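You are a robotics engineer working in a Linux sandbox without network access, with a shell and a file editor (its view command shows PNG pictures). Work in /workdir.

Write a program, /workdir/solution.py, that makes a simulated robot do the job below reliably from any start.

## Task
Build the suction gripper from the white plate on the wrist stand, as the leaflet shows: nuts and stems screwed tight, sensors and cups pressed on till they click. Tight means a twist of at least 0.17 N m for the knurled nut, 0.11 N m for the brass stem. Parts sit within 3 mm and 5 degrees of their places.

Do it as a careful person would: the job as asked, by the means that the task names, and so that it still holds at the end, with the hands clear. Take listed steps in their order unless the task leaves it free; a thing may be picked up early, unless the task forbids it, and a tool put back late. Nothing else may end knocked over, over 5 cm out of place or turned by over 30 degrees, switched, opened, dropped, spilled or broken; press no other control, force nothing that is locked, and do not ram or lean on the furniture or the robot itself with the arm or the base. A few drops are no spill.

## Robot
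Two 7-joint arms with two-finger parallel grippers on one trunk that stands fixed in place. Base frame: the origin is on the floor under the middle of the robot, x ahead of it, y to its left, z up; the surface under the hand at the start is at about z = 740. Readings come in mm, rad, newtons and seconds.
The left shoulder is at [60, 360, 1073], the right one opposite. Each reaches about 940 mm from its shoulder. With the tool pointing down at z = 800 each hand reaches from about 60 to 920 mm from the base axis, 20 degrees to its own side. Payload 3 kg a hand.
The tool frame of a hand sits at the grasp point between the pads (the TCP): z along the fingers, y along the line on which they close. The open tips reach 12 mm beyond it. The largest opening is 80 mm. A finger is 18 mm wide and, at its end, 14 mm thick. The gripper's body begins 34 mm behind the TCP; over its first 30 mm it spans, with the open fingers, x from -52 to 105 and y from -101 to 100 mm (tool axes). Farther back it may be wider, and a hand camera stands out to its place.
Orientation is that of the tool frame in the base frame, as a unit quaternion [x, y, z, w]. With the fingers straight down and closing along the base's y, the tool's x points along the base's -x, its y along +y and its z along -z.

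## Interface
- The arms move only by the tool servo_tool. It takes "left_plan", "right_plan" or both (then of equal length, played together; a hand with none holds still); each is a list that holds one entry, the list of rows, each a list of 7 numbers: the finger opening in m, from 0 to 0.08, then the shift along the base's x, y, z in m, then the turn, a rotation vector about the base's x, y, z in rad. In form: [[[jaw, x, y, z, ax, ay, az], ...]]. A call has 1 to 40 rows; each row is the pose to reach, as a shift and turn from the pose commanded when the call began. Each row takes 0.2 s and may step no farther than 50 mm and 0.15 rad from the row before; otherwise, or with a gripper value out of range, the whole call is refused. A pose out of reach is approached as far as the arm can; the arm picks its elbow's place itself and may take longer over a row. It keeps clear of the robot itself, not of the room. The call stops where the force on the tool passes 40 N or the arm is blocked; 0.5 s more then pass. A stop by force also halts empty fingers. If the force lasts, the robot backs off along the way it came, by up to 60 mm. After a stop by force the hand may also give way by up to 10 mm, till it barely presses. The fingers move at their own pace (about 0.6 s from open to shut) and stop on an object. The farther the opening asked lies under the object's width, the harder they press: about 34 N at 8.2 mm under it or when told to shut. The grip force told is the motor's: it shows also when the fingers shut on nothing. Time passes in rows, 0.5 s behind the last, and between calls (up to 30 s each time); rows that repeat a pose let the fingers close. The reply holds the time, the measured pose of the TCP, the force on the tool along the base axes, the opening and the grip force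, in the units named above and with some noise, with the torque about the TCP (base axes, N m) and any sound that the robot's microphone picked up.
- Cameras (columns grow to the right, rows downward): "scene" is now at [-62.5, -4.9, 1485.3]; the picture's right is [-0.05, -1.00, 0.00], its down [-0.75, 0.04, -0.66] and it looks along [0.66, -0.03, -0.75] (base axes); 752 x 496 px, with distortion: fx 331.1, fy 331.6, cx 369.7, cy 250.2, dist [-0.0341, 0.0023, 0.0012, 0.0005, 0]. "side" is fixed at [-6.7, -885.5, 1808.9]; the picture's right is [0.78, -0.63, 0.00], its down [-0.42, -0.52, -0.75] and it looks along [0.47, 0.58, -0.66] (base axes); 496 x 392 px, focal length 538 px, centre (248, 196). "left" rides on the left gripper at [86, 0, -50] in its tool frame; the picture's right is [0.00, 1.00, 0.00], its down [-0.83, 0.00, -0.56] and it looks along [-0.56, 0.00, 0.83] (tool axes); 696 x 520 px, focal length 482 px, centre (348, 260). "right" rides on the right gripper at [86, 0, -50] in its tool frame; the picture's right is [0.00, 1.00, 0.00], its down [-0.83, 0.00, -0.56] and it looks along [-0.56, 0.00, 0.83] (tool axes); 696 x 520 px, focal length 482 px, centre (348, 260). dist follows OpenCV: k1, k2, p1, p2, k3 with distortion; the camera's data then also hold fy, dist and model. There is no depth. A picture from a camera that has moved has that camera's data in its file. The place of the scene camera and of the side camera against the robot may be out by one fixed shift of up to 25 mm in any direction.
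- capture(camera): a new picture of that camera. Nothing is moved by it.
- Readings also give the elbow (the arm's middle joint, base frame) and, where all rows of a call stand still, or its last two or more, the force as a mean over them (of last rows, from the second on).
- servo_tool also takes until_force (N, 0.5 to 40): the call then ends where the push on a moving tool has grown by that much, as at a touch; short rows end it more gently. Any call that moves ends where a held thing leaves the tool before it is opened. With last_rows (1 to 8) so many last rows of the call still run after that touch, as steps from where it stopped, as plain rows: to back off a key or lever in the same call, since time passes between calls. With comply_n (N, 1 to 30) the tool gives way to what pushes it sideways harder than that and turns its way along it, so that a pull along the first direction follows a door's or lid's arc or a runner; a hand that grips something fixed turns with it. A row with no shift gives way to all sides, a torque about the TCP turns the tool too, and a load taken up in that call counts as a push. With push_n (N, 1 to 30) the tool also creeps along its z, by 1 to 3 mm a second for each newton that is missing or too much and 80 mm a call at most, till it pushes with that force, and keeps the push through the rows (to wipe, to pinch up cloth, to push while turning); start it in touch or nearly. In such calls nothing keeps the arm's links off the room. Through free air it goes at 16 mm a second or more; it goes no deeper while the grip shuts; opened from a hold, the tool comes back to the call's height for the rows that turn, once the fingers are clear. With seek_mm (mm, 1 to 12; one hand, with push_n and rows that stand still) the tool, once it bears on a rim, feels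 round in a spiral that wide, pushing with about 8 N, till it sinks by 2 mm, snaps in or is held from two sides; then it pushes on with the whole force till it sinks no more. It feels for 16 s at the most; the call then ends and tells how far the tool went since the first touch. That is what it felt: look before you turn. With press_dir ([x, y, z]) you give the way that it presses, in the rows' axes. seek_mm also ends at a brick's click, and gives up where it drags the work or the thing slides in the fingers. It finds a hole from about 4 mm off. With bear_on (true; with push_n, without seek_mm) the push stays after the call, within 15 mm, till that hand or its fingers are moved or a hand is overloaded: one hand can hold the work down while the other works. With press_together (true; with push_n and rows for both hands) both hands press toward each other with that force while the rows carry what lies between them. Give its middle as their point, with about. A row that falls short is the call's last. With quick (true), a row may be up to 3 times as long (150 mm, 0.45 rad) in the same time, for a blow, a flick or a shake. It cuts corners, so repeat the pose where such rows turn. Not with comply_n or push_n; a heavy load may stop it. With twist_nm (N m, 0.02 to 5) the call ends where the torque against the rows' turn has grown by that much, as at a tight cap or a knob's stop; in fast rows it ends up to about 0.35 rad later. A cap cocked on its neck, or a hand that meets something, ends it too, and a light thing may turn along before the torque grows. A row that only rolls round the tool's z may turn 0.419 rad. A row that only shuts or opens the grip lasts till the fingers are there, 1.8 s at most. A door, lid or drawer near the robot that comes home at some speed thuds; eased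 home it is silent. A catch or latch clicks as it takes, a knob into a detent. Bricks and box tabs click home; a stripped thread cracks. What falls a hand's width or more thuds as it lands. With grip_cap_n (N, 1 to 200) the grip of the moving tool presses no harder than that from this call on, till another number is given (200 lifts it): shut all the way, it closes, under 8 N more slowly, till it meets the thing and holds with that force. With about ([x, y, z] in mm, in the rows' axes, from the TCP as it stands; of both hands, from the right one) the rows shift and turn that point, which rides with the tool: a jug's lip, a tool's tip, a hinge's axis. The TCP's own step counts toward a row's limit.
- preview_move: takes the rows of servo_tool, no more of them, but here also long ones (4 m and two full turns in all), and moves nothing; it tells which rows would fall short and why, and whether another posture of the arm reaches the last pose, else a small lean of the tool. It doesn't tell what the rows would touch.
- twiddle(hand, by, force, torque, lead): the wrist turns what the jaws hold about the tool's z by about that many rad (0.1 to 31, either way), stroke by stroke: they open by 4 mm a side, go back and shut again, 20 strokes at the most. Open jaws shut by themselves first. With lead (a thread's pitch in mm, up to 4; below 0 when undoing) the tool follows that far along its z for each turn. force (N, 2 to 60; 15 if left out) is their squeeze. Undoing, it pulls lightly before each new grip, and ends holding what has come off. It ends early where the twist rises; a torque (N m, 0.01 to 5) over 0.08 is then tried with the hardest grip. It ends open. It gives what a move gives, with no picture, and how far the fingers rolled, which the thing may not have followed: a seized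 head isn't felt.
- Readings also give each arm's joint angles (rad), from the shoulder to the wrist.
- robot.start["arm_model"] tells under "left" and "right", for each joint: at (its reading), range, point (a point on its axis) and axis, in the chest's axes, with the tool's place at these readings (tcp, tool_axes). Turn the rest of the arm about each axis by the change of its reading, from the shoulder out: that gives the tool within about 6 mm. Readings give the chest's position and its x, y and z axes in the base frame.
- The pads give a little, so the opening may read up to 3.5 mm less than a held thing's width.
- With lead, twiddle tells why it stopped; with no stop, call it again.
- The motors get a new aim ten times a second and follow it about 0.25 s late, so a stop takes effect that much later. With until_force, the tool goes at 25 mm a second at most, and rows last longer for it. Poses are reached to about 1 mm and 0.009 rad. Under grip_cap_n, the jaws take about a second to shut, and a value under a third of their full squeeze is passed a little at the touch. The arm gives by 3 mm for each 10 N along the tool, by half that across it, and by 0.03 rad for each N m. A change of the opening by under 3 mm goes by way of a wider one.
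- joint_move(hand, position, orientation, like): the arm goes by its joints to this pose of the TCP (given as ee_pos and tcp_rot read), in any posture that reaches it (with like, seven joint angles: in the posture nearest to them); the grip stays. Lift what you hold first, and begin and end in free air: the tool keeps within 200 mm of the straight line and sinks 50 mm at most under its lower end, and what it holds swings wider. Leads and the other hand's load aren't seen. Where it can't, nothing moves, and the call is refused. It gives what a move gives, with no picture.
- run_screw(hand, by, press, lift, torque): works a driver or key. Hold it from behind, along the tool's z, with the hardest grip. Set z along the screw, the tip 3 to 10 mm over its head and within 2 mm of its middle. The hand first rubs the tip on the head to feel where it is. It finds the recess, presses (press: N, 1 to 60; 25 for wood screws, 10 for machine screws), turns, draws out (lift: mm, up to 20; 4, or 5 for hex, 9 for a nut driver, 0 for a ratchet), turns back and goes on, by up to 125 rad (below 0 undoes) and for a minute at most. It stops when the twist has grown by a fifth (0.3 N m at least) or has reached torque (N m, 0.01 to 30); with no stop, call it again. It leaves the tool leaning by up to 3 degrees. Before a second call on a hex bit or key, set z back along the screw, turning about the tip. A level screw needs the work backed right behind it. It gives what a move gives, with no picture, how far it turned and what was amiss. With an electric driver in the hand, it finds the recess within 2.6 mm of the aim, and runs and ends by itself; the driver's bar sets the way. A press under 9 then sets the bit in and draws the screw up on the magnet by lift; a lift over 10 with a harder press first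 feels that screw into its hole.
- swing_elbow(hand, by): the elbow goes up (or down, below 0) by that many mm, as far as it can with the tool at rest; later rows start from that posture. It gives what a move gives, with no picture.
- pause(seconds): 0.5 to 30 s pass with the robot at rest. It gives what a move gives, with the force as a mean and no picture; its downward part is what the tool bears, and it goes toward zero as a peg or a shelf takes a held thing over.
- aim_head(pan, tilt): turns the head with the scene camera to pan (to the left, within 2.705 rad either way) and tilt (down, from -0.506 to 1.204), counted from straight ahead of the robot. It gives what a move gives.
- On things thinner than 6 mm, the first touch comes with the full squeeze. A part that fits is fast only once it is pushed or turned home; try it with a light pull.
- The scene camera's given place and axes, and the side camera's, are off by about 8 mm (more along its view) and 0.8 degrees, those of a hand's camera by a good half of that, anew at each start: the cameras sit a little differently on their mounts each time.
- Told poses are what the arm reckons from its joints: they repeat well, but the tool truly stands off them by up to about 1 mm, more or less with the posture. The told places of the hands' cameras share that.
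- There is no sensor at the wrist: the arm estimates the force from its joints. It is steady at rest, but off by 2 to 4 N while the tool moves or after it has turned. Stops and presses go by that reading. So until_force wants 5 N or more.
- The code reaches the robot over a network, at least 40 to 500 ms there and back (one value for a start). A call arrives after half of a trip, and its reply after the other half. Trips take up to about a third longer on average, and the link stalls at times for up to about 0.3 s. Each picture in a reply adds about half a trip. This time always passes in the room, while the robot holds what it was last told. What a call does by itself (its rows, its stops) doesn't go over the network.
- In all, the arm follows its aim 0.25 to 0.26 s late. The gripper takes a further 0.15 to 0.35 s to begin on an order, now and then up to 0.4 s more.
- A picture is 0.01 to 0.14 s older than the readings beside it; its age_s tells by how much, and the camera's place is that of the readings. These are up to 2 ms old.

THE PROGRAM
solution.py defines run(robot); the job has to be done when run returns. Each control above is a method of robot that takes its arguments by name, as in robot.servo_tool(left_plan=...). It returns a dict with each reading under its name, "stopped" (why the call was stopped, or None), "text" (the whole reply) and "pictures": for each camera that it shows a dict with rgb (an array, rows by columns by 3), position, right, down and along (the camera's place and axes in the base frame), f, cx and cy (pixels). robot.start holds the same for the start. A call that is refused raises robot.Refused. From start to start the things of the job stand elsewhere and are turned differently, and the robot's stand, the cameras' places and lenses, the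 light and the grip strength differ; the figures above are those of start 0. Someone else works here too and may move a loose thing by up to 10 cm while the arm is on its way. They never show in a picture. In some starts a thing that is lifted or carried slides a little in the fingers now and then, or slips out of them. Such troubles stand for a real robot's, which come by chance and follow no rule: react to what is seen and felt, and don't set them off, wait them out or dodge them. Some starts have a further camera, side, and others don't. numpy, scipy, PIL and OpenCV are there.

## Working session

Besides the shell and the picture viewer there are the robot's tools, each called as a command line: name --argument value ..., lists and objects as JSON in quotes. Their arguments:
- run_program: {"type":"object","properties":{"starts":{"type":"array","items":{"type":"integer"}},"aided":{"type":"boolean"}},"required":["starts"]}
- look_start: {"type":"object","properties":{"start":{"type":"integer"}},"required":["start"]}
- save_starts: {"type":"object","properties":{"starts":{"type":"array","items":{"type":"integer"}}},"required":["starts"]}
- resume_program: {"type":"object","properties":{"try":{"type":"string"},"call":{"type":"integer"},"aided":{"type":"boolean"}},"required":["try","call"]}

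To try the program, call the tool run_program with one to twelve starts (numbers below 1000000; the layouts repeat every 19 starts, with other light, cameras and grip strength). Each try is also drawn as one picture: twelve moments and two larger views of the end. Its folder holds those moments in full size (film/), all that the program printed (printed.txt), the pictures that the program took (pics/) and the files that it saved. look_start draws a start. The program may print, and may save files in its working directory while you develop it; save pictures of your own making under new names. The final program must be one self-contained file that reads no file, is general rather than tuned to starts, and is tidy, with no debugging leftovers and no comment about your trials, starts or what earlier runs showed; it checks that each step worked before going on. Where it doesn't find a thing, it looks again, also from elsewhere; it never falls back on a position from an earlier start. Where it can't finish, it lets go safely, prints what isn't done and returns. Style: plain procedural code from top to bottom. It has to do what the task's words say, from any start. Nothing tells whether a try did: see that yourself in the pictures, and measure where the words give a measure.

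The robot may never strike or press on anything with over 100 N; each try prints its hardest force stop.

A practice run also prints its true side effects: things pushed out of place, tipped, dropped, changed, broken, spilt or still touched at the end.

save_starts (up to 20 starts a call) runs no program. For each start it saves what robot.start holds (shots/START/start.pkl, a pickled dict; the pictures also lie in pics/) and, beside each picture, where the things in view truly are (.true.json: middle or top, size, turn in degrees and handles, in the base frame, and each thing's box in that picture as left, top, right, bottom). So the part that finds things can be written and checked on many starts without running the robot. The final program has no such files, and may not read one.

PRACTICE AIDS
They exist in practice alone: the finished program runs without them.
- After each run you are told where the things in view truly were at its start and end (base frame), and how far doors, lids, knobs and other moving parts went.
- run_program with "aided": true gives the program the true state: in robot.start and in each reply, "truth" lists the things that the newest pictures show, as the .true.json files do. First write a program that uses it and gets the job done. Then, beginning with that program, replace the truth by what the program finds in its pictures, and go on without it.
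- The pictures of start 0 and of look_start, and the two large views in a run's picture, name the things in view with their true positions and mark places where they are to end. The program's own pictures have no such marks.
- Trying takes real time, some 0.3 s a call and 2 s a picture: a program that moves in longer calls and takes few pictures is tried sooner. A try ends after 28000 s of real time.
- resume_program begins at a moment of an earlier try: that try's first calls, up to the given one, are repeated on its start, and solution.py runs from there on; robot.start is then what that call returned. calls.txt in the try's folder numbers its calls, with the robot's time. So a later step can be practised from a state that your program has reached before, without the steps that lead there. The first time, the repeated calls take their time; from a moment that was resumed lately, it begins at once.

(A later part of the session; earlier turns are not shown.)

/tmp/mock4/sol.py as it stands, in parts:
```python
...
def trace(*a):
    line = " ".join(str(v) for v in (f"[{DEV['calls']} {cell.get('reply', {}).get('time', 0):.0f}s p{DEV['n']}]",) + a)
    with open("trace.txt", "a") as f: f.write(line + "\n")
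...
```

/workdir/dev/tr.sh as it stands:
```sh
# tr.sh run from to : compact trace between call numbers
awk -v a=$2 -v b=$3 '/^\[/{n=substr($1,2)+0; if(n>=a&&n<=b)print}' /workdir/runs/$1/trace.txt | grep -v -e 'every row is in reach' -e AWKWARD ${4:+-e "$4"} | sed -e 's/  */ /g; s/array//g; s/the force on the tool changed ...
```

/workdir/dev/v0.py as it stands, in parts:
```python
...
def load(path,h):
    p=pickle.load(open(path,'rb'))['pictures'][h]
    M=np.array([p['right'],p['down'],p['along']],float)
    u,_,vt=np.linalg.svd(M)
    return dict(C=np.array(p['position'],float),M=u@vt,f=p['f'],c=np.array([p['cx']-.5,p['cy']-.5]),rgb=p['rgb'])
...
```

View /workdir/runs/014_start0/film.png

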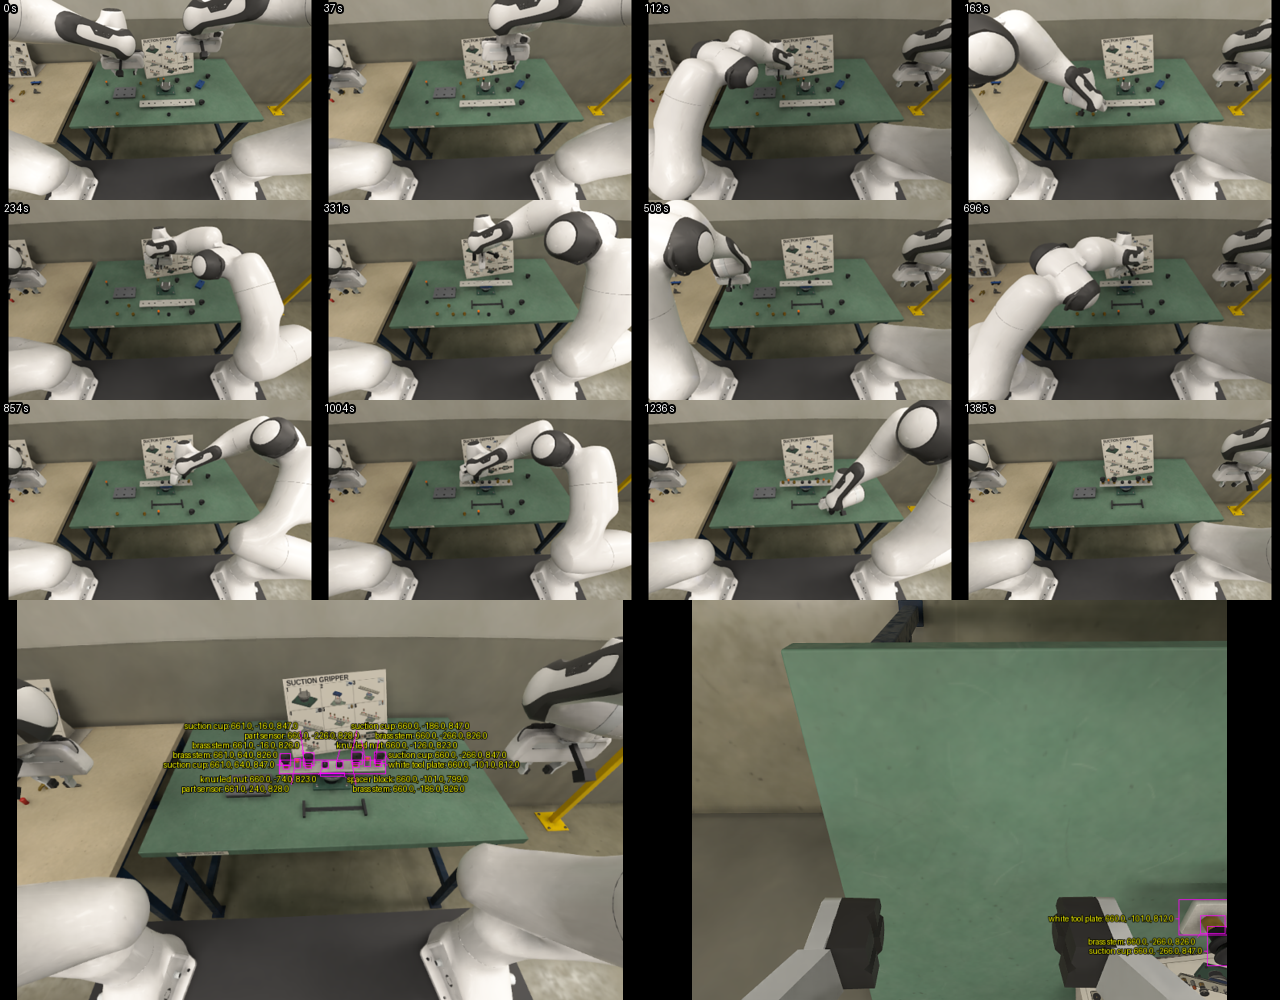

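```bash
cd /workdir/runs; grep -h WRENCH 014_*/trace.txt | sed 's/  */ /g' | cut -c1-110; grep -h 'TOUCH cup\|PRESS\|PUSHED cup\|SOUGHT cup\|ON SEAT cup' 014_start0/trace.txt 014_start13/trace.txt | sed 's/  */ /g' | cut -c1-120
```

```text
[257 458s p54] WRENCH nut [22.3 22.3 22.8 23.6] 0.29
[402 692s p73] WRENCH nut [23.8 23.6 23. 22.3 22.3 22.6 23.5] 0.29
[458 791s p80] WRENCH stem [20.7 20.4 19.6 18.4 18.9 20.1] 0.41
[516 887s p89] WRENCH stem [20.9 20.6 19.7 18.5 18.9 20.1] 0.38
[591 1004s p99] WRENCH stem [20.6 20.9 20.7 20.1 18.9 18.5 19.7] 0.43
[661 1121s p109] WRENCH stem [19.6 18.4 18.9 20.1] 0.37
[253 410s p53] WRENCH nut [23. 23.5 23.8] 0.17
[260 417s p53] WRENCH nut [23.8 23.5 22.7 22.2 22.6 23.5] 0.35
[352 568s p63] WRENCH nut [22.7 23.2 23.8] 0.26
[448 712s p78] WRENCH stem [21. 20.5 19.5 18.4 19. ] 0.48
[522 835s p88] WRENCH stem [20.8 20.3 19.4 18.2 18.2 19.7] 0.33
[730 1122s p133] WRENCH stem [18.2 18.2 19. ] 0.35
[820 1250s p146] WRENCH stem [20.5 19.5 18.2 18.6 19.8] 0.26
[527 857s p117] WRENCH nut [23.8 23.8 23.1 22.4 22.4 23.4] 0.32
[666 1084s p143] WRENCH nut [23.1 23.8] 0.28
[725 1174s p152] WRENCH stem [20.8 20.5 19.5 18.2 18.8] 0.53
[800 1284s p164] WRENCH stem [20.8 20.5 19.5 18.2 18.8] 0.39
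[891 1413s p177] WRENCH stem [20.5 20.8 20.5 20.1 18.8 18.2 19.5] 0.47
[982 1554s p190] WRENCH stem [20.5 19.5 18.5 18.8 20.1] 0.43
[323 603s p73] WRENCH nut [22.8 22.4 23.5] 0.35
[400 765s p80] WRENCH nut [23.1 22.4 23.1] 0.31
[454 869s p87] WRENCH stem [21.1 20.7 20.1 18.7 19. 20.4] 0.17
[509 966s p94] WRENCH stem [20.7 21.1 21.1 20.4 19. 18.7 20.1] 0.33
[742 1252s p130] TOUCH cup [-0.02 0.22 -0.24]
[743 1254s p130] PRESS 12 [-0.32 0.62 -1.04] heard: snap
[749 1262s p132] ON SEAT cup(660.6,-265.6,832.0 y91.4 t0 s0.93) off [-0.05 0.12 -0.99]
[769 1290s p137] TOUCH cup [ 0.36 0.52 -1.08]
[775 1298s p139] ON SEAT cup(660.7,-185.7,832.2 y91.7 t0 s0.89) off [-0.11 0.44 -0.9 ]
[797 1329s p144] TOUCH cup [-0.14 0.31 7.46]
[798 1333s p144] PRESS 12 [-0.74 0.38 -1.04] heard: snap
[804 1341s p146] ON SEAT cup(660.8,-15.5,832.0 y91.2 t0 s0.90) off [-0.22 0.32 -1.07]
[828 1370s p151] TOUCH cup [ 0.09 0.43 -1.3 ]
[836 1379s p153] ON SEAT cup(661.1,64.4,832.5 y91.4 t1 s0.83) off [-0.16 0.01 -0.56]
[906 1377s p167] TOUCH cup [-0.07 0.33 0.02]
[912 1385s p169] ON SEAT cup(708.7,-215.3,831.7 y88.6 t1 s0.89) off [ 0.38 0.61 -1.34]
[932 1412s p174] TOUCH cup [ 0.65 0.26 -0.32]
[938 1420s p176] ON SEAT cup(709.8,-135.7,832.0 y88.4 t1 s0.87) off [ 0.56 0.14 -1.03]
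[982 1487s p184] TOUCH cup [-0.29 0.37 -0.41]
[990 1496s p186] ON SEAT cup(710.9,34.4,832.2 y89.3 t1 s0.89) off [-0.27 -0.46 -0.79]
[1032 1561s p194] TOUCH cup [-0.14 0.17 -0.23]
[1038 1569s p196] ON SEAT cup(712.0,114.5,832.7 y88.2 t1 s0.88) off [-0.12 -0.42 -0.39]
```

```bash
cd /workdir/dev; W=330 bash tr.sh 014_start9 525 575 | grep -v '\] [LR] [0-9]* \[[0-9.]* -*[0-9.]* 1[01]' ; grep -n 'SETBACK' ../runs/014_start13/trace.txt ../runs/014_start17/trace.txt | cut -c1-200
```

```text
[525 996s p99] L 5 [418.5 71.5 812.2] off [0.53 -0.24 -0.2] 0.004 F [0.6 -3.3 4.] Tz 0.35 open 33.0 0.1 
[526 996s p100] leaning stem(419.7,69.5,738.4 y-4.1 t9 s0.84) flat stem(418.0,71.8,739.7 y-2.6 t0 s0.74)
[526 996s p100] INSPECT left stem(419.0,71.3,740.0 y8.9 t0 s0.72) -> stem(419.7,69.5,738.4 y-4.1 t9 s0.84) last view 0.6 [0.18 -0.29 0.]
[528 1001s p100] L 14 [623.7 436.3 872.3] off [0.1 -0.85 -0.3] 0.005 F [1.1 -4.7 6.7] Tz 0.5 open 33.0 0.0 
[530 1003s p101] L 5 [627.8 475.3 811.9] off [0.34 -0.09 0.1] 0.005 F [0.9 -4.8 5.9] Tz 0.43 open 33.0 0.1 
[531 1003s p102] leaning stem(626.6,472.2,738.8 y21.3 t10 s0.81) flat stem(627.2,474.9,739.7 y21.2 t0 s0.74)
[531 1003s p102] INSPECT left stem(628.1,475.2,740.0 y23.8 t0 s0.75) -> stem(626.6,472.2,738.8 y21.3 t10 s0.81) last view 0.59 [-0.14 -0.28 0.]
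[533 1003s p102] PLAN ('left', 'stem(626.6,472.2,738.8 y21.3 t10 s0.81)', ([627.42, 475.9 , 760.49, -1.72, 0.]), ([597.9 , 504.88, 762.39, -1.72, 0.]))
[534 1006s p102] L 2 [627.5 476.1 796.2] off [-0.08 -0.2 0.29] 0.005 F [1.7 -5.3 6.] Tz 0.47 open 33.0 0.2 
[535 1009s p102] L 2 {'until_force': 12} [627.9 476. 760.] off [-0.48 -0.1 0.49] 0.005 F [-0.1 0.8 -0.3] Tz 0.11 open 33.0 0.0 
[536 1010s p102] L 1 {'grip_cap_n': 200} [627.6 475.6 760.] off [-0.04 0.33 0.34] 0.007 F [-0.5 0.7 0.1] Tz 0.01 open 18.4 19.7 
[536 1010s p102] GRASP left stem(626.6,472.2,738.8 y21.3 t10 s0.81) [627.42 475.9 760.49 -1.72 0.] load [-3.85 -0. 21.2] opening 18.4
[537 1012s p102] L 4 [627.4 475.8 815.4] off [0.02 0.1 0.09] 0.006 F [1.3 -0.7 -0.8] Tz 0.0 open 18.4 20.1 
[538 1014s p102] L 4 [597.8 504.8 792.6] off [0.1 0.08 -0.21] 0.007 F [0. -0.6 -0.1] Tz -0.12 open 18.4 19.6 
[539 1014s p103] LOAD stem [-3.85 -0. 21.2] -> [-3.9 -0.17 22.15] share 0.66
[540 1015s p103] L 2 [598.1 504.6 774.3] off [-0.2 0.28 0.09] 0.008 F [-0.2 0.7 0.2] Tz 0.01 open 18.4 20.0 
[541 1017s p103] L 6 {'until_force': 7} [598.1 504.8 761.7] off [-0.2 0.08 -0.31] 0.002 F [1. 0.8 0.3] Tz 0.02 open 18.4 20.2 
[541 1017s p103] PUT left stem(597.4,501.0,740.0 y22.6 t0 s0.00) [597.9 504.88 762.39 -1.72 0.]
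[542 1019s p103] L 1 [598.1 504.8 761.8] off [-0.14 0.05 -0.31] 0.001 F [0.2 0.5 -0.2] Tz 0.01 open 33.7 0.1 
[543 1022s p103] L 3 {'until_force': 30} [597.7 504.6 816.7] off [0.29 0.2 -0.12] 0.002 F [0.3 0.1 -0.1] Tz 0.01 open 33.7 0.0 
[545 1027s p103] L 20 [634.1 516.8 871.9] off [0.21 -0.45 0.1] 0.003 F [-1.6 5.6 -5.3] Tz -0.31 open 33.7 0.0 
[547 1029s p104] L 5 [597.5 501.2 811.9] off [-0.12 -0.2 0.1] 0.004 F [-0.2 5.1 -5.1] Tz -0.41 open 33.7 0.1 
[548 1029s p105] leaning stem(601.3,506.6,738.7 y20.3 t9 s0.86) flat stem(598.6,505.4,739.9 y20.3 t0 s0.78)
[548 1029s p105] INSPECT left stem(597.4,501.0,740.0 y22.6 t0 s0.00) -> stem(601.3,506.6,738.7 y20.3 t9 s0.86) last view 0.68 [0.09 0.06 0.]
[550 1029s p105] PLAN ('left', 'stem(601.3,506.6,738.7 y20.3 t9 s0.86)', ([598.08, 505.17, 760.41, 0.35, 0.]), ([561.18, 521.9 , 762.39, 0.35, 0.]))
[551 1033s p105] L 2 [598. 504.8 796.4] off [0.08 0.37 0.01] 0.004 F [-0.2 4.1 -4.8] Tz -0.37 open 33.7 0.1 
[552 1035s p105] L 2 {'until_force': 12} [598. 505. 760.3] off [0.08 0.17 0.11] 0.004 F [-0.1 0.5 -0.4] Tz 0.07 open 33.7 0.1 
[553 1037s p105] L 1 {'grip_cap_n': 200} [598. 505. 760.2] off [0.06 0.12 0.18] 0.003 F [-0.1 1.2 -0.3] Tz 0.06 open 18.4 20.3 
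[553 1037s p105] GRASP left stem(601.3,506.6,738.7 y20.3 t9 s0.86) [598.08 505.17 760.41 0.35 0.] load [-3.59 0. 21.61] opening 18.4
[554 1038s p105] L 4 [598. 504.9 815.9] off [0.08 0.27 -0.49] 0.004 F [-0.8 0.7 -0.6] Tz -0.11 open 18.4 19.7 
[555 1040s p105] L 4 [560.9 521.7 792.1] off [0.28 0.2 0.29] 0.005 F [-1. 0.9 -1.5] Tz 0.04 open 18.4 20.3 
[556 1040s p106] LOAD stem [-3.59 0. 21.61] -> [-3.8 0.4 21.45] share 0.49
[557 1042s p106] L 2 [561.7 522.2 774.2] off [-0.52 -0.3 0.19] 0.006 F [-0.6 0.6 -0.9] Tz -0.06 open 18.4 19.8 
[558 1044s p106] L 6 {'until_force': 7} [561.2 521.7 761.7] off [-0.02 0.2 -0.31] 0.005 F [-1. 0.2 -0.2] Tz 0.04 open 18.4 20.0 
[558 1044s p106] PUT left stem(564.5,523.4,740.0 y20.7 t0 s0.00) [561.18 521.9 762.39 0.35 0.]
[559 1045s p106] L 1 [561.1 521.7 761.8] off [0.09 0.14 -0.32] 0.005 F [-1. 0.5 -0.5] Tz 0.07 open 33.7 0.0 
[560 1048s p106] L 3 {'until_force': 30} [561.2 521.9 816.1] off [-0.06 -0.11 0.48] 0.004 F [0. 0.3 0.3] Tz -0.11 open 33.7 0.1 
[562 1050s p106] L 5 [601.5 537.3 871.8] off [0.45 0.25 0.2] 0.004 F [0.9 0. 0.] Tz 0.04 open 33.7 0.0 
[564 1053s p107] L 5 [564.1 523.7 812.7] off [0.44 -0.29 -0.7] 0.002 F [-0.2 -0.8 0.5] Tz -0.03 open 33.7 0.1 
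[565 1053s p108] leaning stem(564.0,522.8,738.8 y20.3 t8 s0.86) flat stem(561.8,522.0,739.7 y19.5 t0 s0.77)
[565 1053s p108] INSPECT left stem(564.5,523.4,740.0 y20.7 t0 s0.00) -> stem(564.0,522.8,738.8 y20.3 t8 s0.86) last view 0.63 [0.42 0.13 0.]
[567 1053s p108] PLAN ('left', 'stem(564.0,522.8,738.8 y20.3 t8 s0.86)', ([561.11, 521.79, 760.61, 0.35, 0.]), ([525.37, 503.69, 762.37, 0.35, 0.]))
[568 1056s p108] L 2 [561.5 521.5 796.4] off [-0.39 0.29 0.21] 0.002 F [1.4 -0.4 0.1] Tz 0.11 open 33.7 0.0 
[569 1059s p108] L 2 {'until_force': 12} [561.1 521.8 760.8] off [0.01 -0.01 -0.19] 0.0 F [-0.1 -0.1 0.5] Tz -0.08 open 33.7 0.0 
[570 1060s p108] L 1 {'grip_cap_n': 200} [561. 521.8 760.7] off [0.11 -0.01 -0.04] 0.0 F [-0.1 0.5 0.1] Tz -0.07 open 18.4 19.9 
[570 1060s p108] GRASP left stem(564.0,522.8,738.8 y20.3 t8 s0.86) [561.11 521.79 760.61 0.35 0.] load [-3.08 -0. 21.98] opening 18.4
[571 1062s p108] L 4 [561. 521.6 815.1] off [0.11 0.19 0.51] 0.0 F [-2.1 -0.3 -1.1] Tz -0.1 open 18.4 20.3 
[572 1063s p108] L 4 [524.9 504.1 792.3] off [0.47 -0.41 0.07] 0.0 F [-1.8 -0.1 -2.1] Tz -0.03 open 18.4 20.3 
[573 1063s p109] LOAD stem [-3.08 -0. 21.98] -> [-3.18 0.2 22.34] share 0.62
[574 1065s p109] L 2 [525.6 503.5 773.8] off [-0.23 0.19 0.57] 0.002 F [-1.2 -0.7 -1.4] Tz 0.02 open 18.4 19.5 
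[575 1067s p109] L 6 {'until_force': 7} [525.3 503.4 761.4] off [0.07 0.29 -0.03] 0.0 F [-0.5 -0.2 0.3] Tz 0.0 open 18.4 20.2 
[575 1067s p109] PUT left stem(528.2,504.7,740.0 y22.1 t0 s0.00) [525.37 503.69 762.37 0.35 0.]
../runs/014_start13/trace.txt:707:[650 992s p114] SETBACK no stem can be picked up @ run>fit_part>fetch
../runs/014_start17/trace.txt:126:[118 208s p31] SETBACK the stem has slipped out of the fingers @ run>fit_part>make_room>shift>put_down>travel>move>send
../runs/014_start17/trace.txt:164:[160 276s p45] SETBACK the stem has slipped out of the fingers @ run>fit_part>make_room>shift>put_down>travel>move>send
../runs/014_start17/trace.txt:250:[238 401s p65] SETBACK the stem has slipped out of the fingers @ run>fit_part>make_room>shift>pick_up>move>send
../runs/014_start17/trace.txt:629:[573 922s p126] SETBACK the nut has slipped out of the fingers @ run>fit_part>fetch>shift>put_down>travel>move>send
```

```bash
cd /workdir/dev; W=400 bash tr.sh 014_start9 576 640 | grep -v '\] [LR] [0-9]* \[[0-9.]* -*[0-9.]* 1[01]' | cut -c1-300; python - <<'EOF'
import re,glob,collections
D=collections.defaultdict(list)
for f in glob.glob('/workdir/runs/014_*/trace.txt'):
    for l in open(f):
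        m=re.search(r'leaning (\w+)\(.*? t(\d+) s([\d.]+)\) flat .* t(\d+) s([\d.]+)',l)
        if m: D[m[1],m[4]].append(f"{m[2]}:{float(m[3])-float(m[5]):.2f}/{m[5]}")
for k,v in D.items(): print(k,' '.join(v))
EOF
```

```text
[576 1068s p109] L 1 [525.2 503.5 761.5] off [0.15 0.11 -0.12] 0.0 F [-0.3 -0.1 0.6] Tz 0.03 open 32.6 0.2 
[577 1072s p109] L 3 {'until_force': 30} [525.4 503.8 816.8] off [-0.1 -0.23 -0.38] 0.0 F [0. -0.5 -0.7] Tz -0.14 open 32.6 0.0 
[579 1074s p109] L 5 [565.5 520.2 871.6] off [-0.23 -0.43 0.4] 0.005 F [0.6 0.2 -1.4] Tz -0.08 open 32.6 0.1 
[581 1076s p110] L 5 [528.4 504.4 812.1] off [-0.18 0.29 -0.1] 0.002 F [1.2 -0.3 -0.4] Tz -0.07 open 32.6 0.0 
[582 1076s p111] leaning stem(528.1,504.7,739.1 y20.4 t8 s0.85) flat stem(525.6,503.7,739.8 y20.1 t0 s0.77)
[582 1076s p111] INSPECT left stem(528.2,504.7,740.0 y22.1 t0 s0.00) -> stem(528.1,504.7,739.1 y20.4 t8 s0.85) last view 0.52 [0.24 0.04 0.]
[584 1076s p111] PLAN ('left', 'stem(528.1,504.7,739.1 y20.4 t8 s0.85)', ([525.13, 503.59, 760.89, 0.36, 0.]), ([489.32, 485.76, 762.38, 0.36, 0.]))
[585 1080s p111] L 2 [525.2 504.1 797.4] off [-0.07 -0.51 -0.51] 0.005 F [1.4 0.2 -0.2] Tz -0.11 open 32.6 0.0 
[586 1082s p111] L 2 {'until_force': 12} [525.2 503.1 760.8] off [-0.07 0.49 0.09] 0.005 F [-0.1 -0.4 -0.2] Tz 0.06 open 32.6 0.1 
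[587 1084s p111] L 1 {'grip_cap_n': 200} [525.1 503.2 760.7] off [0.05 0.24 0.16] 0.004 F [-0.8 -1.3 -0.2] Tz 0.05 open 18.4 19.5 
[587 1084s p111] GRASP left stem(528.1,504.7,739.1 y20.4 t8 s0.85) [525.13 503.59 760.89 0.36 0.] load [-3.33 0. 21.67] opening 18.4
[588 1085s p111] L 4 [524.8 503.9 816.1] off [0.33 -0.31 -0.21] 0.004 F [-1.1 -0.3 -1.5] Tz 0.01 open 18.4 20.0 
[589 1087s p111] L 4 [489. 485.9 792.1] off [0.32 -0.14 0.28] 0.006 F [-1.3 0.5 -0.2] Tz 0.04 open 18.4 20.4 
[590 1087s p112] LOAD stem [-3.33 0. 21.67] -> [-3.49 0.29 21.47] share 0.65
[591 1089s p112] L 2 [489.5 486.3 774.9] off [-0.18 -0.54 -0.52] 0.004 F [-0.8 0.3 -0.9] Tz 0.09 open 18.4 19.8 
[592 1091s p112] L 6 {'until_force': 7} [489.5 486.5 761.6] off [-0.18 -0.74 -0.22] 0.005 F [-1.1 1.1 0.6] Tz -0.1 open 18.4 20.5 
[592 1091s p112] PUT left stem(492.7,488.0,740.0 y23.2 t0 s0.00) [489.32 485.76 762.38 0.36 0.]
[593 1092s p112] L 1 [489.7 485.8 761.7] off [-0.33 0.18 -0.26] 0.002 F [-0.2 0.3 1.] Tz -0.18 open 33.7 0.0 
[594 1095s p112] L 3 {'until_force': 30} [489.1 485.5 816.] off [0.32 0.41 0.52] 0.001 F [-0.5 -0.5 -0.8] Tz 0.08 open 33.7 0.0 
[596 1097s p112] L 5 [529.6 503.2 871.9] off [-0.12 0.54 0.1] 0.005 F [-0.2 -0.3 -0.2] Tz 0.06 open 33.7 0.0 
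[598 1100s p113] L 5 [493. 487.8 811.9] off [-0.3 0.21 0.1] 0.005 F [0.6 0.6 -0.2] Tz 0.13 open 33.7 0.1 
[599 1100s p114] leaning stem(492.6,487.5,740.1 y24.6 t9 s0.77) flat stem(490.5,486.0,739.8 y21.9 t0 s0.72)
[599 1100s p114] INSPECT left stem(492.7,488.0,740.0 y23.2 t0 s0.00) -> stem(490.5,486.0,739.8 y21.9 t0 s0.72) last view 0.63 [0. -0.06 -0.]
[601 1102s p114] L 2 [490.1 485.9 797.8] off [0.38 0.09 -0.01] 0.005 F [-0.1 0.1 -0.3] Tz 0.24 open 33.7 0.1 
[602 1104s p114] L 2 {'until_force': 12} [490.2 486.1 761.9] off [0.28 -0.11 -0.11] 0.005 F [0.5 0.5 0.9] Tz -0.01 open 33.7 0.0 
[603 1106s p114] L 1 {'grip_cap_n': 200} [490.1 486.1 761.9] off [0.3 -0.08 -0.08] 0.004 F [0.7 1.3 1.2] Tz -0.04 open 18.4 20.4 
[603 1106s p114] GRASP left stem(490.5,486.0,739.8 y21.9 t0 s0.72) [490.48 485.99 761.79 0.38 0.] load [-0.25 -0. 22.11] opening 18.4
[604 1107s p114] L 4 [490.6 486.3 817.] off [-0.12 -0.31 -0.21] 0.009 F [0.7 1.8 -0.7] Tz -0.14 open 18.4 19.6 
[605 1110s p114] L 16 [504.1 260.9 816.3] off [6.45 -126.35 0.55] 0.7 F [2.6 -3.1 4.] Tz 0.18 open 0.0 15.4 ['stopped in row 11 (left hand): the held thing left the tool']
[605 1110s p114] SETBACK the stem has slipped out of the fingers @ run>fit_part>insert>move>send
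[606 1112s p114] L 1 [503.5 262.9 816.4] off [0.6 -2. -0.1] 0.004 F [1.8 -3.2 3.3] Tz 0.06 open 9.9 0.0 
[607 1115s p114] L 3 {'until_force': 30} [503.2 262.6 871.5] off [0.49 0.07 -0.1] 0.003 F [-0.2 1.2 1.2] Tz -0.18 open 9.9 0.0 
[614 1126s p117] SETBACK the left arm fell short @ run>survey>look_from>travel>move>send
[621 1136s p120] SETBACK the left arm fell short @ run>survey>look_from>travel>move>send
[628 1147s p123] SETBACK the left arm fell short @ run>survey>look_from>travel>move>send
[635 1158s p126] SETBACK the left arm fell short @ run>survey>look_from>travel>move>send
('sensor', '0') 1:0.00/0.87 1:0.02/0.82 1:0.01/0.83 1:0.01/0.85 1:0.00/0.90 1:-0.01/0.84 0:-0.02/0.89 1:0.01/0.86 0:-0.01/0.88 1:0.00/0.88
('cup', '0') 1:0.00/0.92 1:0.00/0.94 1:0.00/0.88 1:0.01/0.92 1:0.00/0.94 0:0.02/0.93 1:0.00/0.92 0:0.00/0.92 1:0.00/0.96 0:0.00/0.92 0:-0.01/0.97 1:0.01/0.94 1:0.00/0.96 0:0.00/0.93 0:0.00/0.92 0:0.00/0.96 0:0.00/0.97 1:0.00/0.93 0:0.00/0.96 0:0.00/0.96 1:0.00/0.84
('stem', '0') 1:0.00/0.78 10:0.11/0.68 9:0.08/0.72 9:0.11/0.76 11:0.13/0.68 8:0.10/0.75 12:0.05/0.75 9:0.11/0.75 9:0.10/0.75 14:0.07/0.75 9:0.09/0.77 13:0.06/0.75 13:0.10/0.64 8:0.05/0.79 9:0.08/0.75 1:0.01/0.79 8:0.03/0.80 8:0.06/0.77 9:0.10/0.74 10:0.07/0.74 9:0.08/0.78 8:0.09/0.77 8:0.08/0.77 9:0.05/0.72 6:0.02/0.78 8:0.07/0.77 9:0.08/0.72 9:0.09/0.76 9:0.06/0.74 9:0.08/0.78 8:0.04/0.77 8:0.07/0.77 8:0.07/0.78 8:0.07/0.77 8:0.07/0.77 8:0.08/0.77 8:0.07/0.77 9:0.09/0.76 8:0.08/0.76 9:0.06/0.79 8:0.08/0.76 8:0.07/0.75 7:0.07/0.79 8:0.07/0.77 3:0.04/0.74 8:0.07/0.76 8:0.10/0.76 8:0.06/0.77 8:0.11/0.74 7:0.07/0.79 9:0.04/0.77
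('stem', '90') 78:-0.03/0.65 92:0.01/0.74 77:-0.03/0.64 87:0.02/0.73 80:-0.01/0.64
('nut', '0') 2:0.00/0.85 5:0.03/0.80 9:0.07/0.83 15:0.07/0.77 14:0.07/0.76 5:0.00/0.90 12:0.07/0.81 6:0.04/0.85 1:0.04/0.82 18:0.08/0.77 6:0.07/0.82 11:0.06/0.85 9:0.03/0.87 12:0.08/0.80 9:0.09/0.77 12:0.08/0.81 11:0.10/0.80 14:0.07/0.81
('stem', '9') 9:0.01/0.85
('stem', '8') 8:0.01/0.83 9:0.00/0.84 9:0.00/0.85 8:0.12/0.71
('nut', '18') 14:0.00/0.86
```

```bash
cd /workdir/dev; W=200 bash tr.sh 014_start9 608 621; W=200 bash tr.sh 014_start9 1 10; grep -h 'preview' ../runs/014_*/trace.txt | grep -v 'every row is in reach' | sed 's/  */ /g' | cut -c1-330 | head -30; W=260 bash tr.sh 014_start13 600 650 | grep -v '\] [LR] '
```

```text
[608 1119s p114] L 15 [444.9 419.5 1100.] off [0.1 0.5 0.] 0.005 F [-1.1 2.5 -1.3] Tz 0.0 open 79.9 0.1 
[610 1121s p115] L 5 [595.2 419.2 1100.] off [-0.2 0.8 0.] 0.003 F [-1.7 2. -1.4] Tz -0.08 open 79.9 0.0 
[612 1123s p116] L 5 [750.5 419.8 1099.9] off [-0.5 0.2 0.1] 0.003 F [-0.2 3. -2.1] Tz 0.11 open 79.9 0.0 
[614 1126s p117] L 7 [741. 180.3 1100.1] off [-1. -30.3 -0.1] 0.009 F [-0.9 2.1 -1.7] Tz 0.05 open 79.9 0.0 ['left hand out of reach, approached as far as the arm can: row 6 (row 6: joint 1 at its end
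[614 1126s p117] SETBACK the left arm fell short @ run>survey>look_from>travel>move>send
[615 1129s p117] L 10 [444.7 420.2 1099.9] off [0.3 -0.2 0.2] 0.007 F [-0.2 2.1 -2.5] Tz -0.1 open 79.9 0.1 
[617 1131s p118] L 5 [595.1 419.9 1099.7] off [-0.1 0.1 0.34] 0.003 F [-1.6 4.4 -2.6] Tz 0.09 open 79.9 0.2 
[619 1134s p119] L 5 [749.4 420.7 1100.] off [0.6 -0.7 0.] 0.003 F [-0.6 2.6 -2.8] Tz -0.03 open 79.9 0.1 
[621 1136s p120] L 7 [740.1 182.8 1099.4] off [-0.1 -32.8 0.6] 0.003 F [0.1 3.3 -1.1] Tz 0.05 open 79.9 0.0 ['left hand out of reach, approached as far as the arm can: row 6 (row 6: joint 1 at its end
[621 1136s p120] SETBACK the left arm fell short @ run>survey>look_from>travel>move>send
[1 3s p0] R 12 [379.6 -559.9 1040.1] off [0.4 -0.1 -0.1] 0.0 F [0.4 0.1 0.2] Tz -0.04 open 79.9 0.0 
[2 6s p0] L 8 [444.3 419.7 1099.5] off [0.7 0.3 0.5] 0.005 F [-0.3 -1.2 1.2] Tz 0.11 open 79.9 0.0 
[4 8s p1] L 5 [595.8 419.7 1100.1] off [-0.8 0.3 -0.1] 0.003 F [-1.1 -1.2 0.5] Tz -0.04 open 79.9 0.0 
[6 10s p2] L 5 [750.1 419.8 1099.3] off [-0.1 0.2 0.73] 0.003 F [-0.3 0.3 0.1] Tz 0.13 open 79.9 0.0 
[8 13s p3] L 7 [739.4 150. 1100.5] off [0.6 0. -0.5] 0.007 F [-0.4 -0.9 0.8] Tz 0.08 open 79.9 0.1 
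[10 16s p4] L 5 [594.7 150.4 1100.4] off [0.3 -0.4 -0.25] 0.005 F [-0.6 -1.1 1.1] Tz 0.07 open 79.9 0.0 
[344 574s p89] preview right [ 787.38 -142.42 758.54 0.31 -0.11] 7 right hand would fall short: row 2, 3 (row 2: the arm is stretched; short by 6.0 mm and 0.0 rad; another posture of the arm reaches the last pose)
[345 574s p89] preview right [ 786.48 -139.56 758.54 0.31 -0.11] 7 right hand would fall short: row 2, 3 (row 2: the arm is stretched; short by 6.0 mm and 0.0 rad; another posture of the arm reaches the last pose)
[346 574s p89] preview right [ 788.28 -145.28 758.54 0.31 -0.11] 7 right hand would fall short: row 2, 3 (row 2: the arm is stretched; short by 6.0 mm and 0.0 rad; another posture of the arm reaches the last pose)
[347 574s p89] preview right [ 787.38 -142.42 758.54 3.45 0.11] 9 right hand would fall short: row 4, 5, 6, 7, 8, 9 (row 4: joint 7 at its end (1 is at the shoulder); short by 19.0 mm and 0.716 rad; another posture of the arm reaches the last pose)
[348 574s p89] preview right [ 786.48 -139.56 758.54 3.45 0.11] 9 right hand would fall short: row 4, 5, 6, 7, 8, 9 (row 4: joint 7 at its end (1 is at the shoulder); short by 19.0 mm and 0.716 rad; another posture of the arm reaches the last pose)
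[349 574s p89] preview right [ 788.28 -145.28 758.54 3.45 0.11] 9 right hand would fall short: row 4, 5, 6, 7, 8, 9 (row 4: joint 7 at its end (1 is at the shoulder); short by 19.0 mm and 0.716 rad; another posture of the arm reaches the last pose)
[601 933s p104] LOAD stem [-3.27 0. 22.08] -> [-3.33 -0.29 22.89] share 0.71
[603 936s p104] PUT left stem(618.8,467.8,740.0 y2.1 t0 s0.00) [615.26 468.11 762.38 0.05 0.]
[610 944s p106] leaning stem(618.7,468.3,738.8 y3.1 t8 s0.85) flat stem(616.5,467.9,739.5 y2.7 t0 s0.77)
[610 944s p106] INSPECT left stem(618.8,467.8,740.0 y2.1 t0 s0.00) -> stem(618.7,468.3,738.8 y3.1 t8 s0.85) last view 0.59 [0.35 -0.05 0.]
[612 944s p106] PLAN ('left', 'stem(618.7,468.3,738.8 y3.1 t8 s0.85)', ([615.6 , 467.9 , 760.53, 0.05, 0.]), ([579.28, 450.1 , 762.37, 0.05, 0.]))
[615 951s p106] GRASP left stem(618.7,468.3,738.8 y3.1 t8 s0.85) [615.6 467.9 760.53 0.05 0.] load [-3.39 -0. 22.45] opening 18.2
[618 954s p107] LOAD stem [-3.39 -0. 22.45] -> [-3.49 -0.42 23.24] share 0.74
[620 957s p107] PUT left stem(583.0,450.2,740.0 y1.7 t0 s0.00) [579.28 450.1 762.37 0.05 0.]
[627 964s p109] leaning stem(583.4,450.1,738.8 y2.6 t8 s0.84) flat stem(580.8,449.8,739.6 y2.1 t0 s0.77)
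[627 964s p109] INSPECT left stem(583.0,450.2,740.0 y1.7 t0 s0.00) -> stem(583.4,450.1,738.8 y2.6 t8 s0.84) last view 0.5 [0.39 -0.03 -0.]
[629 964s p109] PLAN ('left', 'stem(619.0,0.1,738.5 y7.7 t8 s0.84)', ([615.88, -0.52, 760.24, 0.13, 0.]), ([543.26, 90.03, 762.38, 0.13, 0.]))
[633 972s p111] leaning stem(619.3,-0.4,738.2 y8.0 t9 s0.84) flat stem(619.1,-0.4,738.3 y7.7 t8 s0.84)
[633 972s p111] INSPECT left stem(619.0,0.1,738.5 y7.7 t8 s0.84) -> stem(619.1,-0.4,738.3 y7.7 t8 s0.84) last view 0.68 [0.04 -0.07 0.]
[635 972s p111] PLAN ('left', 'stem(619.1,-0.4,738.3 y7.7 t8 s0.84)', ([615.92, -1. , 760.07, 0.13, 0.]), ([543.26, 90.03, 762.38, 0.13, 0.]))
[638 978s p111] GRASP left stem(619.1,-0.4,738.3 y7.7 t8 s0.84) [615.92 -1. 760.07 0.13 0.] load [-2.95 -0. 22.] opening 18.2
[641 981s p112] LOAD stem [-2.95 -0. 22.] -> [-2.98 -1.13 21.65] share 0.66
[643 984s p112] PUT left stem(546.5,89.9,740.0 y0.3 t0 s0.00) [543.26 90.03 762.38 0.13 0.]
[650 992s p114] leaning stem(546.4,89.3,738.8 y7.7 t9 s0.85) flat stem(543.9,89.2,739.6 y7.5 t0 s0.76)
[650 992s p114] INSPECT left stem(546.5,89.9,740.0 y0.3 t0 s0.00) -> stem(546.4,89.3,738.8 y7.7 t9 s0.85) last view 0.67 [0.05 -0.12 0.]
[650 992s p114] SETBACK no stem can be picked up @ run>fit_part>fetch
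```

```bash
cd /workdir/dev; grep '^\[614 ' ../runs/014_start9/trace.txt | cut -c150-600; python - <<'EOF'
import pickle,numpy as np
np.set_printoptions(precision=3,suppress=True)
for s in (0,9):
    r=pickle.load(open(f'/workdir/shots/{s}/start.pkl','rb'))
    for h in ('left','right'):
        m=r['arm_model'][h]; print(h,np.array(m['at']),np.array(m['range']).T,np.array(m['axis'])[0],np.array(m['point'])[0],r[h+'_ee_pos'])
EOF
grep -c 'out of reach' ../runs/01[24]_*/trace.txt; ls ../runs/014_start9/film
```

```text
h, approached as far as the arm can: row 6 (row 6: joint 1 at its end (1 is at the shoulder); short by 30.0 mm and 0.0 rad)']

left [ 0.387 -0.125  0.089  2.308  0.013  0.957  0.467] [[-2.862 -1.728 -2.862  0.105 -2.862 -0.576 -3.648]
 [ 2.862  1.728  2.862  3.037  2.862  3.124  2.077]] [ 0.  0. -1.] [ 60. 360.   0.] [497.4, 134.0, 1036.3]
right [ 0.168 -0.264  0.136  2.257  0.038  1.146  0.283] [[-2.862 -1.728 -2.862  0.105 -2.862 -0.576 -3.648]
 [ 2.862  1.728  2.862  3.037  2.862  3.124  2.077]] [0. 0. 1.] [  60. -360.    0.] [507.0, -214.5, 1109.8]
left [ 0.134 -0.148  0.113  2.22   0.019  1.069  0.236] [[-2.862 -1.728 -2.862  0.105 -2.862 -0.576 -3.648]
 [ 2.862  1.728  2.862  3.037  2.862  3.124  2.077]] [ 0.  0. -1.] [ 60. 360.   0.] [544.2, 236.1, 1078.4]
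right [ 0.259 -0.192  0.091  2.344  0.021  0.989  0.337] [[-2.862 -1.728 -2.862  0.105 -2.862 -0.576 -3.648]
 [ 2.862  1.728  2.862  3.037  2.862  3.124  2.077]] [0. 0. 1.] [  60. -360.    0.] [505.8, -196.0, 1049.7]
../runs/012_start0/trace.txt:0
../runs/012_start13/trace.txt:0
../runs/012_start4/trace.txt:0
../runs/012_start9/trace.txt:0
../runs/014_start0/trace.txt:0
../runs/014_start13/trace.txt:0
../runs/014_start17/trace.txt:0
../runs/014_start9/trace.txt:4
00_0s.png
01_33s.png
02_84s.png
03_136s.png
04_191s.png
05_270s.png
06_421s.png
07_584s.png
08_762s.png
09_892s.png
10_1044s.png
11_1158s.png
```

View /workdir/runs/014_start9/film.png

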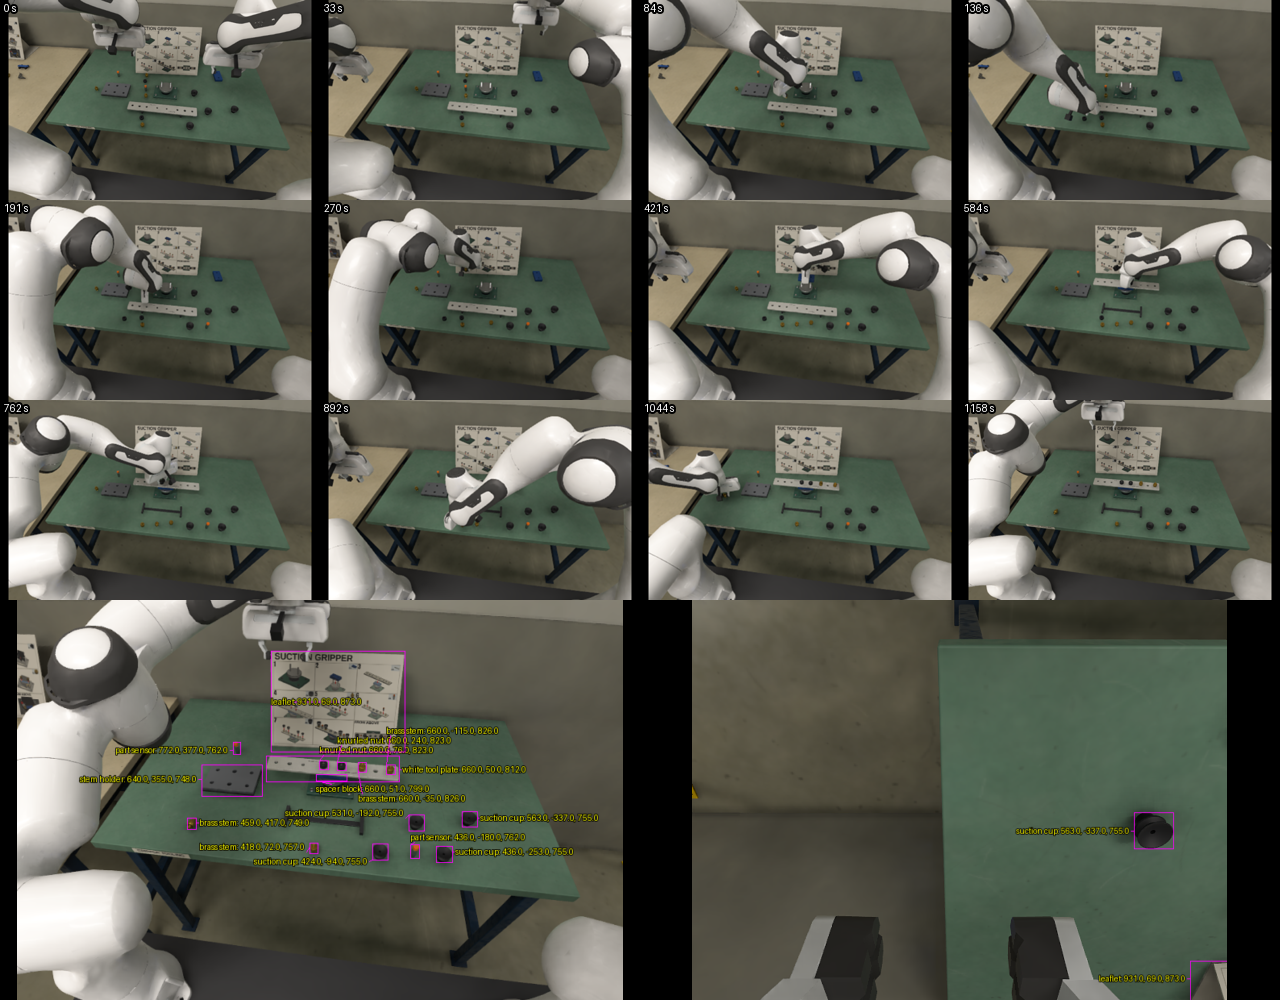

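```bash
cd /workdir/dev; cat > slips.py <<'EOF'
"""for each slip in the given runs: where the part was taken, where the hand stopped, and where it truly lay after"""
import sys,re,glob,pickle,numpy as np
NAMES={'spacer block':'spacer','white tool plate':'plate','knurled nut':'nut','brass stem':'stem','part sensor':'sensor','suction cup':'cup'}
for d in sorted(sum([glob.glob('/workdir/runs/'+a+'*') for a in sys.argv[1:]],[])):
    L=open(d+'/trace.txt').read().splitlines()
    def truth(ns):
        T={}
        for n in ns:
            try: r=pickle.load(open(f'{d}/v{n:03d}.pkl','rb'))
            except FileNotFoundError: continue
            for t in r['truth'] or []: T[NAMES.get(t['name'],t['name']),tuple(t['centre'])]=t['tilt']
        return T
    for i,l in enumerate(L):
        if ' GRASP ' in l: g=l.split('GRASP ')[1].split(' [')[0]
        if 'SETBACK' in l and 'slipped' in l:
            n=int(re.search(r' p(\d+)\]',l).group(1)); known=pickle.load(open(f'{d}/v{n+1:03d}.pkl','rb'))['cell']['things']
            new=[(k,v) for k,v in truth(range(n+1,n+15)).items() if k[0] in NAMES.values() and not any(t['kind']==k[0] and np.hypot(*(t['p'][:2]-k[1][:2]))<(6 if t['R'][2,2]>.9 else 26) for t in known)]
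            print(d[-11:],l.split(']')[0],g,'hand',re.search(r'\} \[(.*?)\]',L[i-1]).group(1).split(),'->',new)
EOF
python slips.py 012 014
```

```text
012_start13 [57 98s p22 left sensor(742.2,112.7,739.6 y-0.0 t0 s0.89) hand ['742.2', '112.6', '826.2'] -> [(('sensor', (769.0, 126.0, 748.0)), 90)]
012_start13 [206 312s p53 right spacer(737.7,-209.4,739.6 y172.3 t0 s0.78) hand ['738.6', '-209.1', '809.8'] -> [(('spacer', (738.0, -202.0, 749.0)), 0)]Traceback (most recent call last):
  File "/workdir/dev/slips.py", line 16, in <module>
    n=int(re.search(r' p(\d+)\]',l).group(1)); known=pickle.load(open(f'{d}/v{n+1:03d}.pkl','rb'))['cell']['things']
                                                                 ~~~~^^^^^^^^^^^^^^^^^^^^^^^^^^^^
FileNotFoundError: [Errno 2] No such file or directory: '/workdir/runs/012_start13/v084.pkl'
```

```bash
cd /workdir/dev; python slips.py 014; grep -h 'PUT\|PLAN' ../runs/014_start17/trace.txt | sed 's/array//g; s/  */ /g' | awk '/PUT/{print p; print} {p=$0}' | grep PLAN | cut -c1-190
```

```text
014_start17 [118 208s p31 left stem(776.2,55.0,739.9 y43.2 t0 s0.78) hand ['471.7', '36.3', '792.6'] -> [(('stem', (471.0, 23.0, 749.0)), 90)]
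014_start17 [160 276s p45 right stem(486.9,29.2,749.5 y-160.7 t90 s0.65) hand ['497.9', '36.3', '811.2'] -> [(('stem', (447.0, -4.0, 749.0)), 90)]
014_start17 [238 401s p65 left stem(553.0,68.0,758.6 y20.3 t10 s0.79) hand ['548.6', '67.7', '835.2'] -> [(('stem', (548.0, 66.0, 777.0)), 0)]
014_start17 [573 922s p126 right nut(599.2,72.3,737.9 y-0.5 t15 s0.84) hand ['542.', '71.5', '789.3'] -> [(('nut', (557.0, 64.0, 747.0)), 0)]
/014_start9 [605 1110s p114 left stem(490.5,486.0,739.8 y21.9 t0 s0.72) hand ['504.1', '260.9', '816.3'] -> [(('stem', (459.0, 417.0, 749.0)), 90)]
[52 96s p22] PLAN ('left', 'sensor(674.5,8.2,739.7 y0.0 t0 s0.87)', ([674.45, 8.18, 771.71, -1.05, 0. ]), ([508. , 198. , 772. , -1.05, 0. ]))
[71 131s p25] PLAN ('right', 'cup(669.4,-274.2,739.9 y-0.0 t0 s0.92)', ([ 669.41, -274.21, 764.87, 0.26, 0. ]), ([ 472. , -216. , 765. , 0.26, 0. ]))
[91 160s p28] PLAN ('right', 'cup(787.2,-244.0,739.7 y-0.0 t0 s0.94)', ([ 787.19, -243.98, 764.68, 0.26, 0. ]), ([472. , -72. , 765. , 0.26, 0. ]))
[195 334s p59] PLAN ('left', 'stem(436.1,-16.4,749.2 y48.8 t90 s0.74)', ([447.31, -3.57, 754.2 , -2.29, 0. ]), ([472. , 36. , 755.85, -1.24, 0. ]))
[215 360s p62] PLAN ('left', 'stem(477.0,19.5,749.5 y107.5 t90 s0.64)', ([470.82, 39.07, 756.89, -1.27, 0.44]), ([544.95, 61.95, 780.47, -2.31, -1.13]))
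[273 456s p79] PLAN ('right', 'stem(550.9,67.6,758.9 y20.7 t9 s0.80)', ([547.67, 66.18, 780.59, 0.36, 0. ]), ([471.2 , 53.84, 762.39, 0.36, 0. ]))
[291 482s p82] PLAN ('right', 'stem(641.8,-110.1,739.3 y16.7 t9 s0.87)', ([ 638.38, -110.87, 760.98, 0.29, 0. ]), ([ 471.58, -144.69, 762.39, 0.81, 0. ]))
[311 511s p85] PLAN ('right', 'cup(815.9,-175.6,739.8 y-0.0 t0 s0.88)', ([ 815.92, -175.62, 764.85, 2.62, -0.22]), ([472. , 0. , 765. , 2.09, -0.22]))
[332 548s p88] PLAN ('left', 'nut(857.9,187.4,739.6 y0.0 t0 s0.85)', ([857.59, 187.47, 755.87, -0.26, 0.22]), ([471.72, 234.07, 756.29, -0.26, 0.22]))
[359 583s p91] PLAN ('right', 'stem(773.2,-147.0,749.3 y18.8 t90 s0.73)', ([ 790.19, -141.2 , 758.1 , 0.33, -0.11]), ([ 472.73, -288.64, 759.72, -0.72, -0.11]))
[379 616s p94] PLAN ('right', 'stem(455.9,-280.4,749.7 y-39.6 t90 s0.64)', ([ 471.58, -293.43, 756.89, 2.45, 0.44]), ([ 589.86, -222.02, 780.38, -0.69, -1.13]))
[398 650s p97] PLAN ('right', 'stem(587.3,-215.4,758.8 y170.2 t11 s0.81)', ([ 583.63, -217.19, 780.4 , 0.88, 0. ]), ([ 472.42, -289.46, 762.4 , 0.88, 0. ]))
[550 884s p123] PLAN ('left', 'nut(787.6,257.6,739.4 y0.0 t0 s0.83)', ([787.56, 257.62, 754.43, -0.26, 0. ]), ([598. , 72. , 755. , -0.26, 0. ]))
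[748 1198s p160] PLAN ('right', 'stem(474.0,-286.5,738.5 y-10.0 t9 s0.85)', ([ 472.01, -289.43, 760.25, 0.87, 0. ]), ([ 507.26, -324.44, 762.39, 0.87, 0. ]))
[821 1305s p170] PLAN ('right', 'stem(474.7,-141.6,738.2 y-12.6 t9 s0.85)', ([ 472.74, -144.37, 759.97, 0.83, 0. ]), ([ 525.25, -288.34, 762.38, 0.83, 0. ]))
[838 1327s p173] PLAN ('right', 'stem(529.4,-288.5,738.5 y-11.8 t9 s0.86)', ([ 526.06, -287.68, 760.23, -0.21, 0. ]), ([ 489.23, -305.91, 762.38, -0.21, 0. ]))
[914 1444s p183] PLAN ('left', 'stem(500.5,125.8,738.3 y24.1 t8 s0.83)', ([497.72, 124.3 , 760.02, 0.42, 0. ]), ([525.29, 89.83, 762.37, 0.42, 0. ]))
[931 1466s p186] PLAN ('left', 'stem(526.4,85.7,738.2 y25.5 t13 s0.74)', ([526.93, 90.5 , 759.63, -1.65, 0. ]), ([489.97, 109.11, 762.38, -1.65, 0. ]))
[1149 1775s p231] PLAN ('right', 'cup(722.1,-392.0,739.9 y-0.0 t0 s0.92)', ([ 722.08, -392.03, 764.9 , -0.79, 0. ]), ([ 490. , -144. , 765. , -0.26, 0. ]))
```

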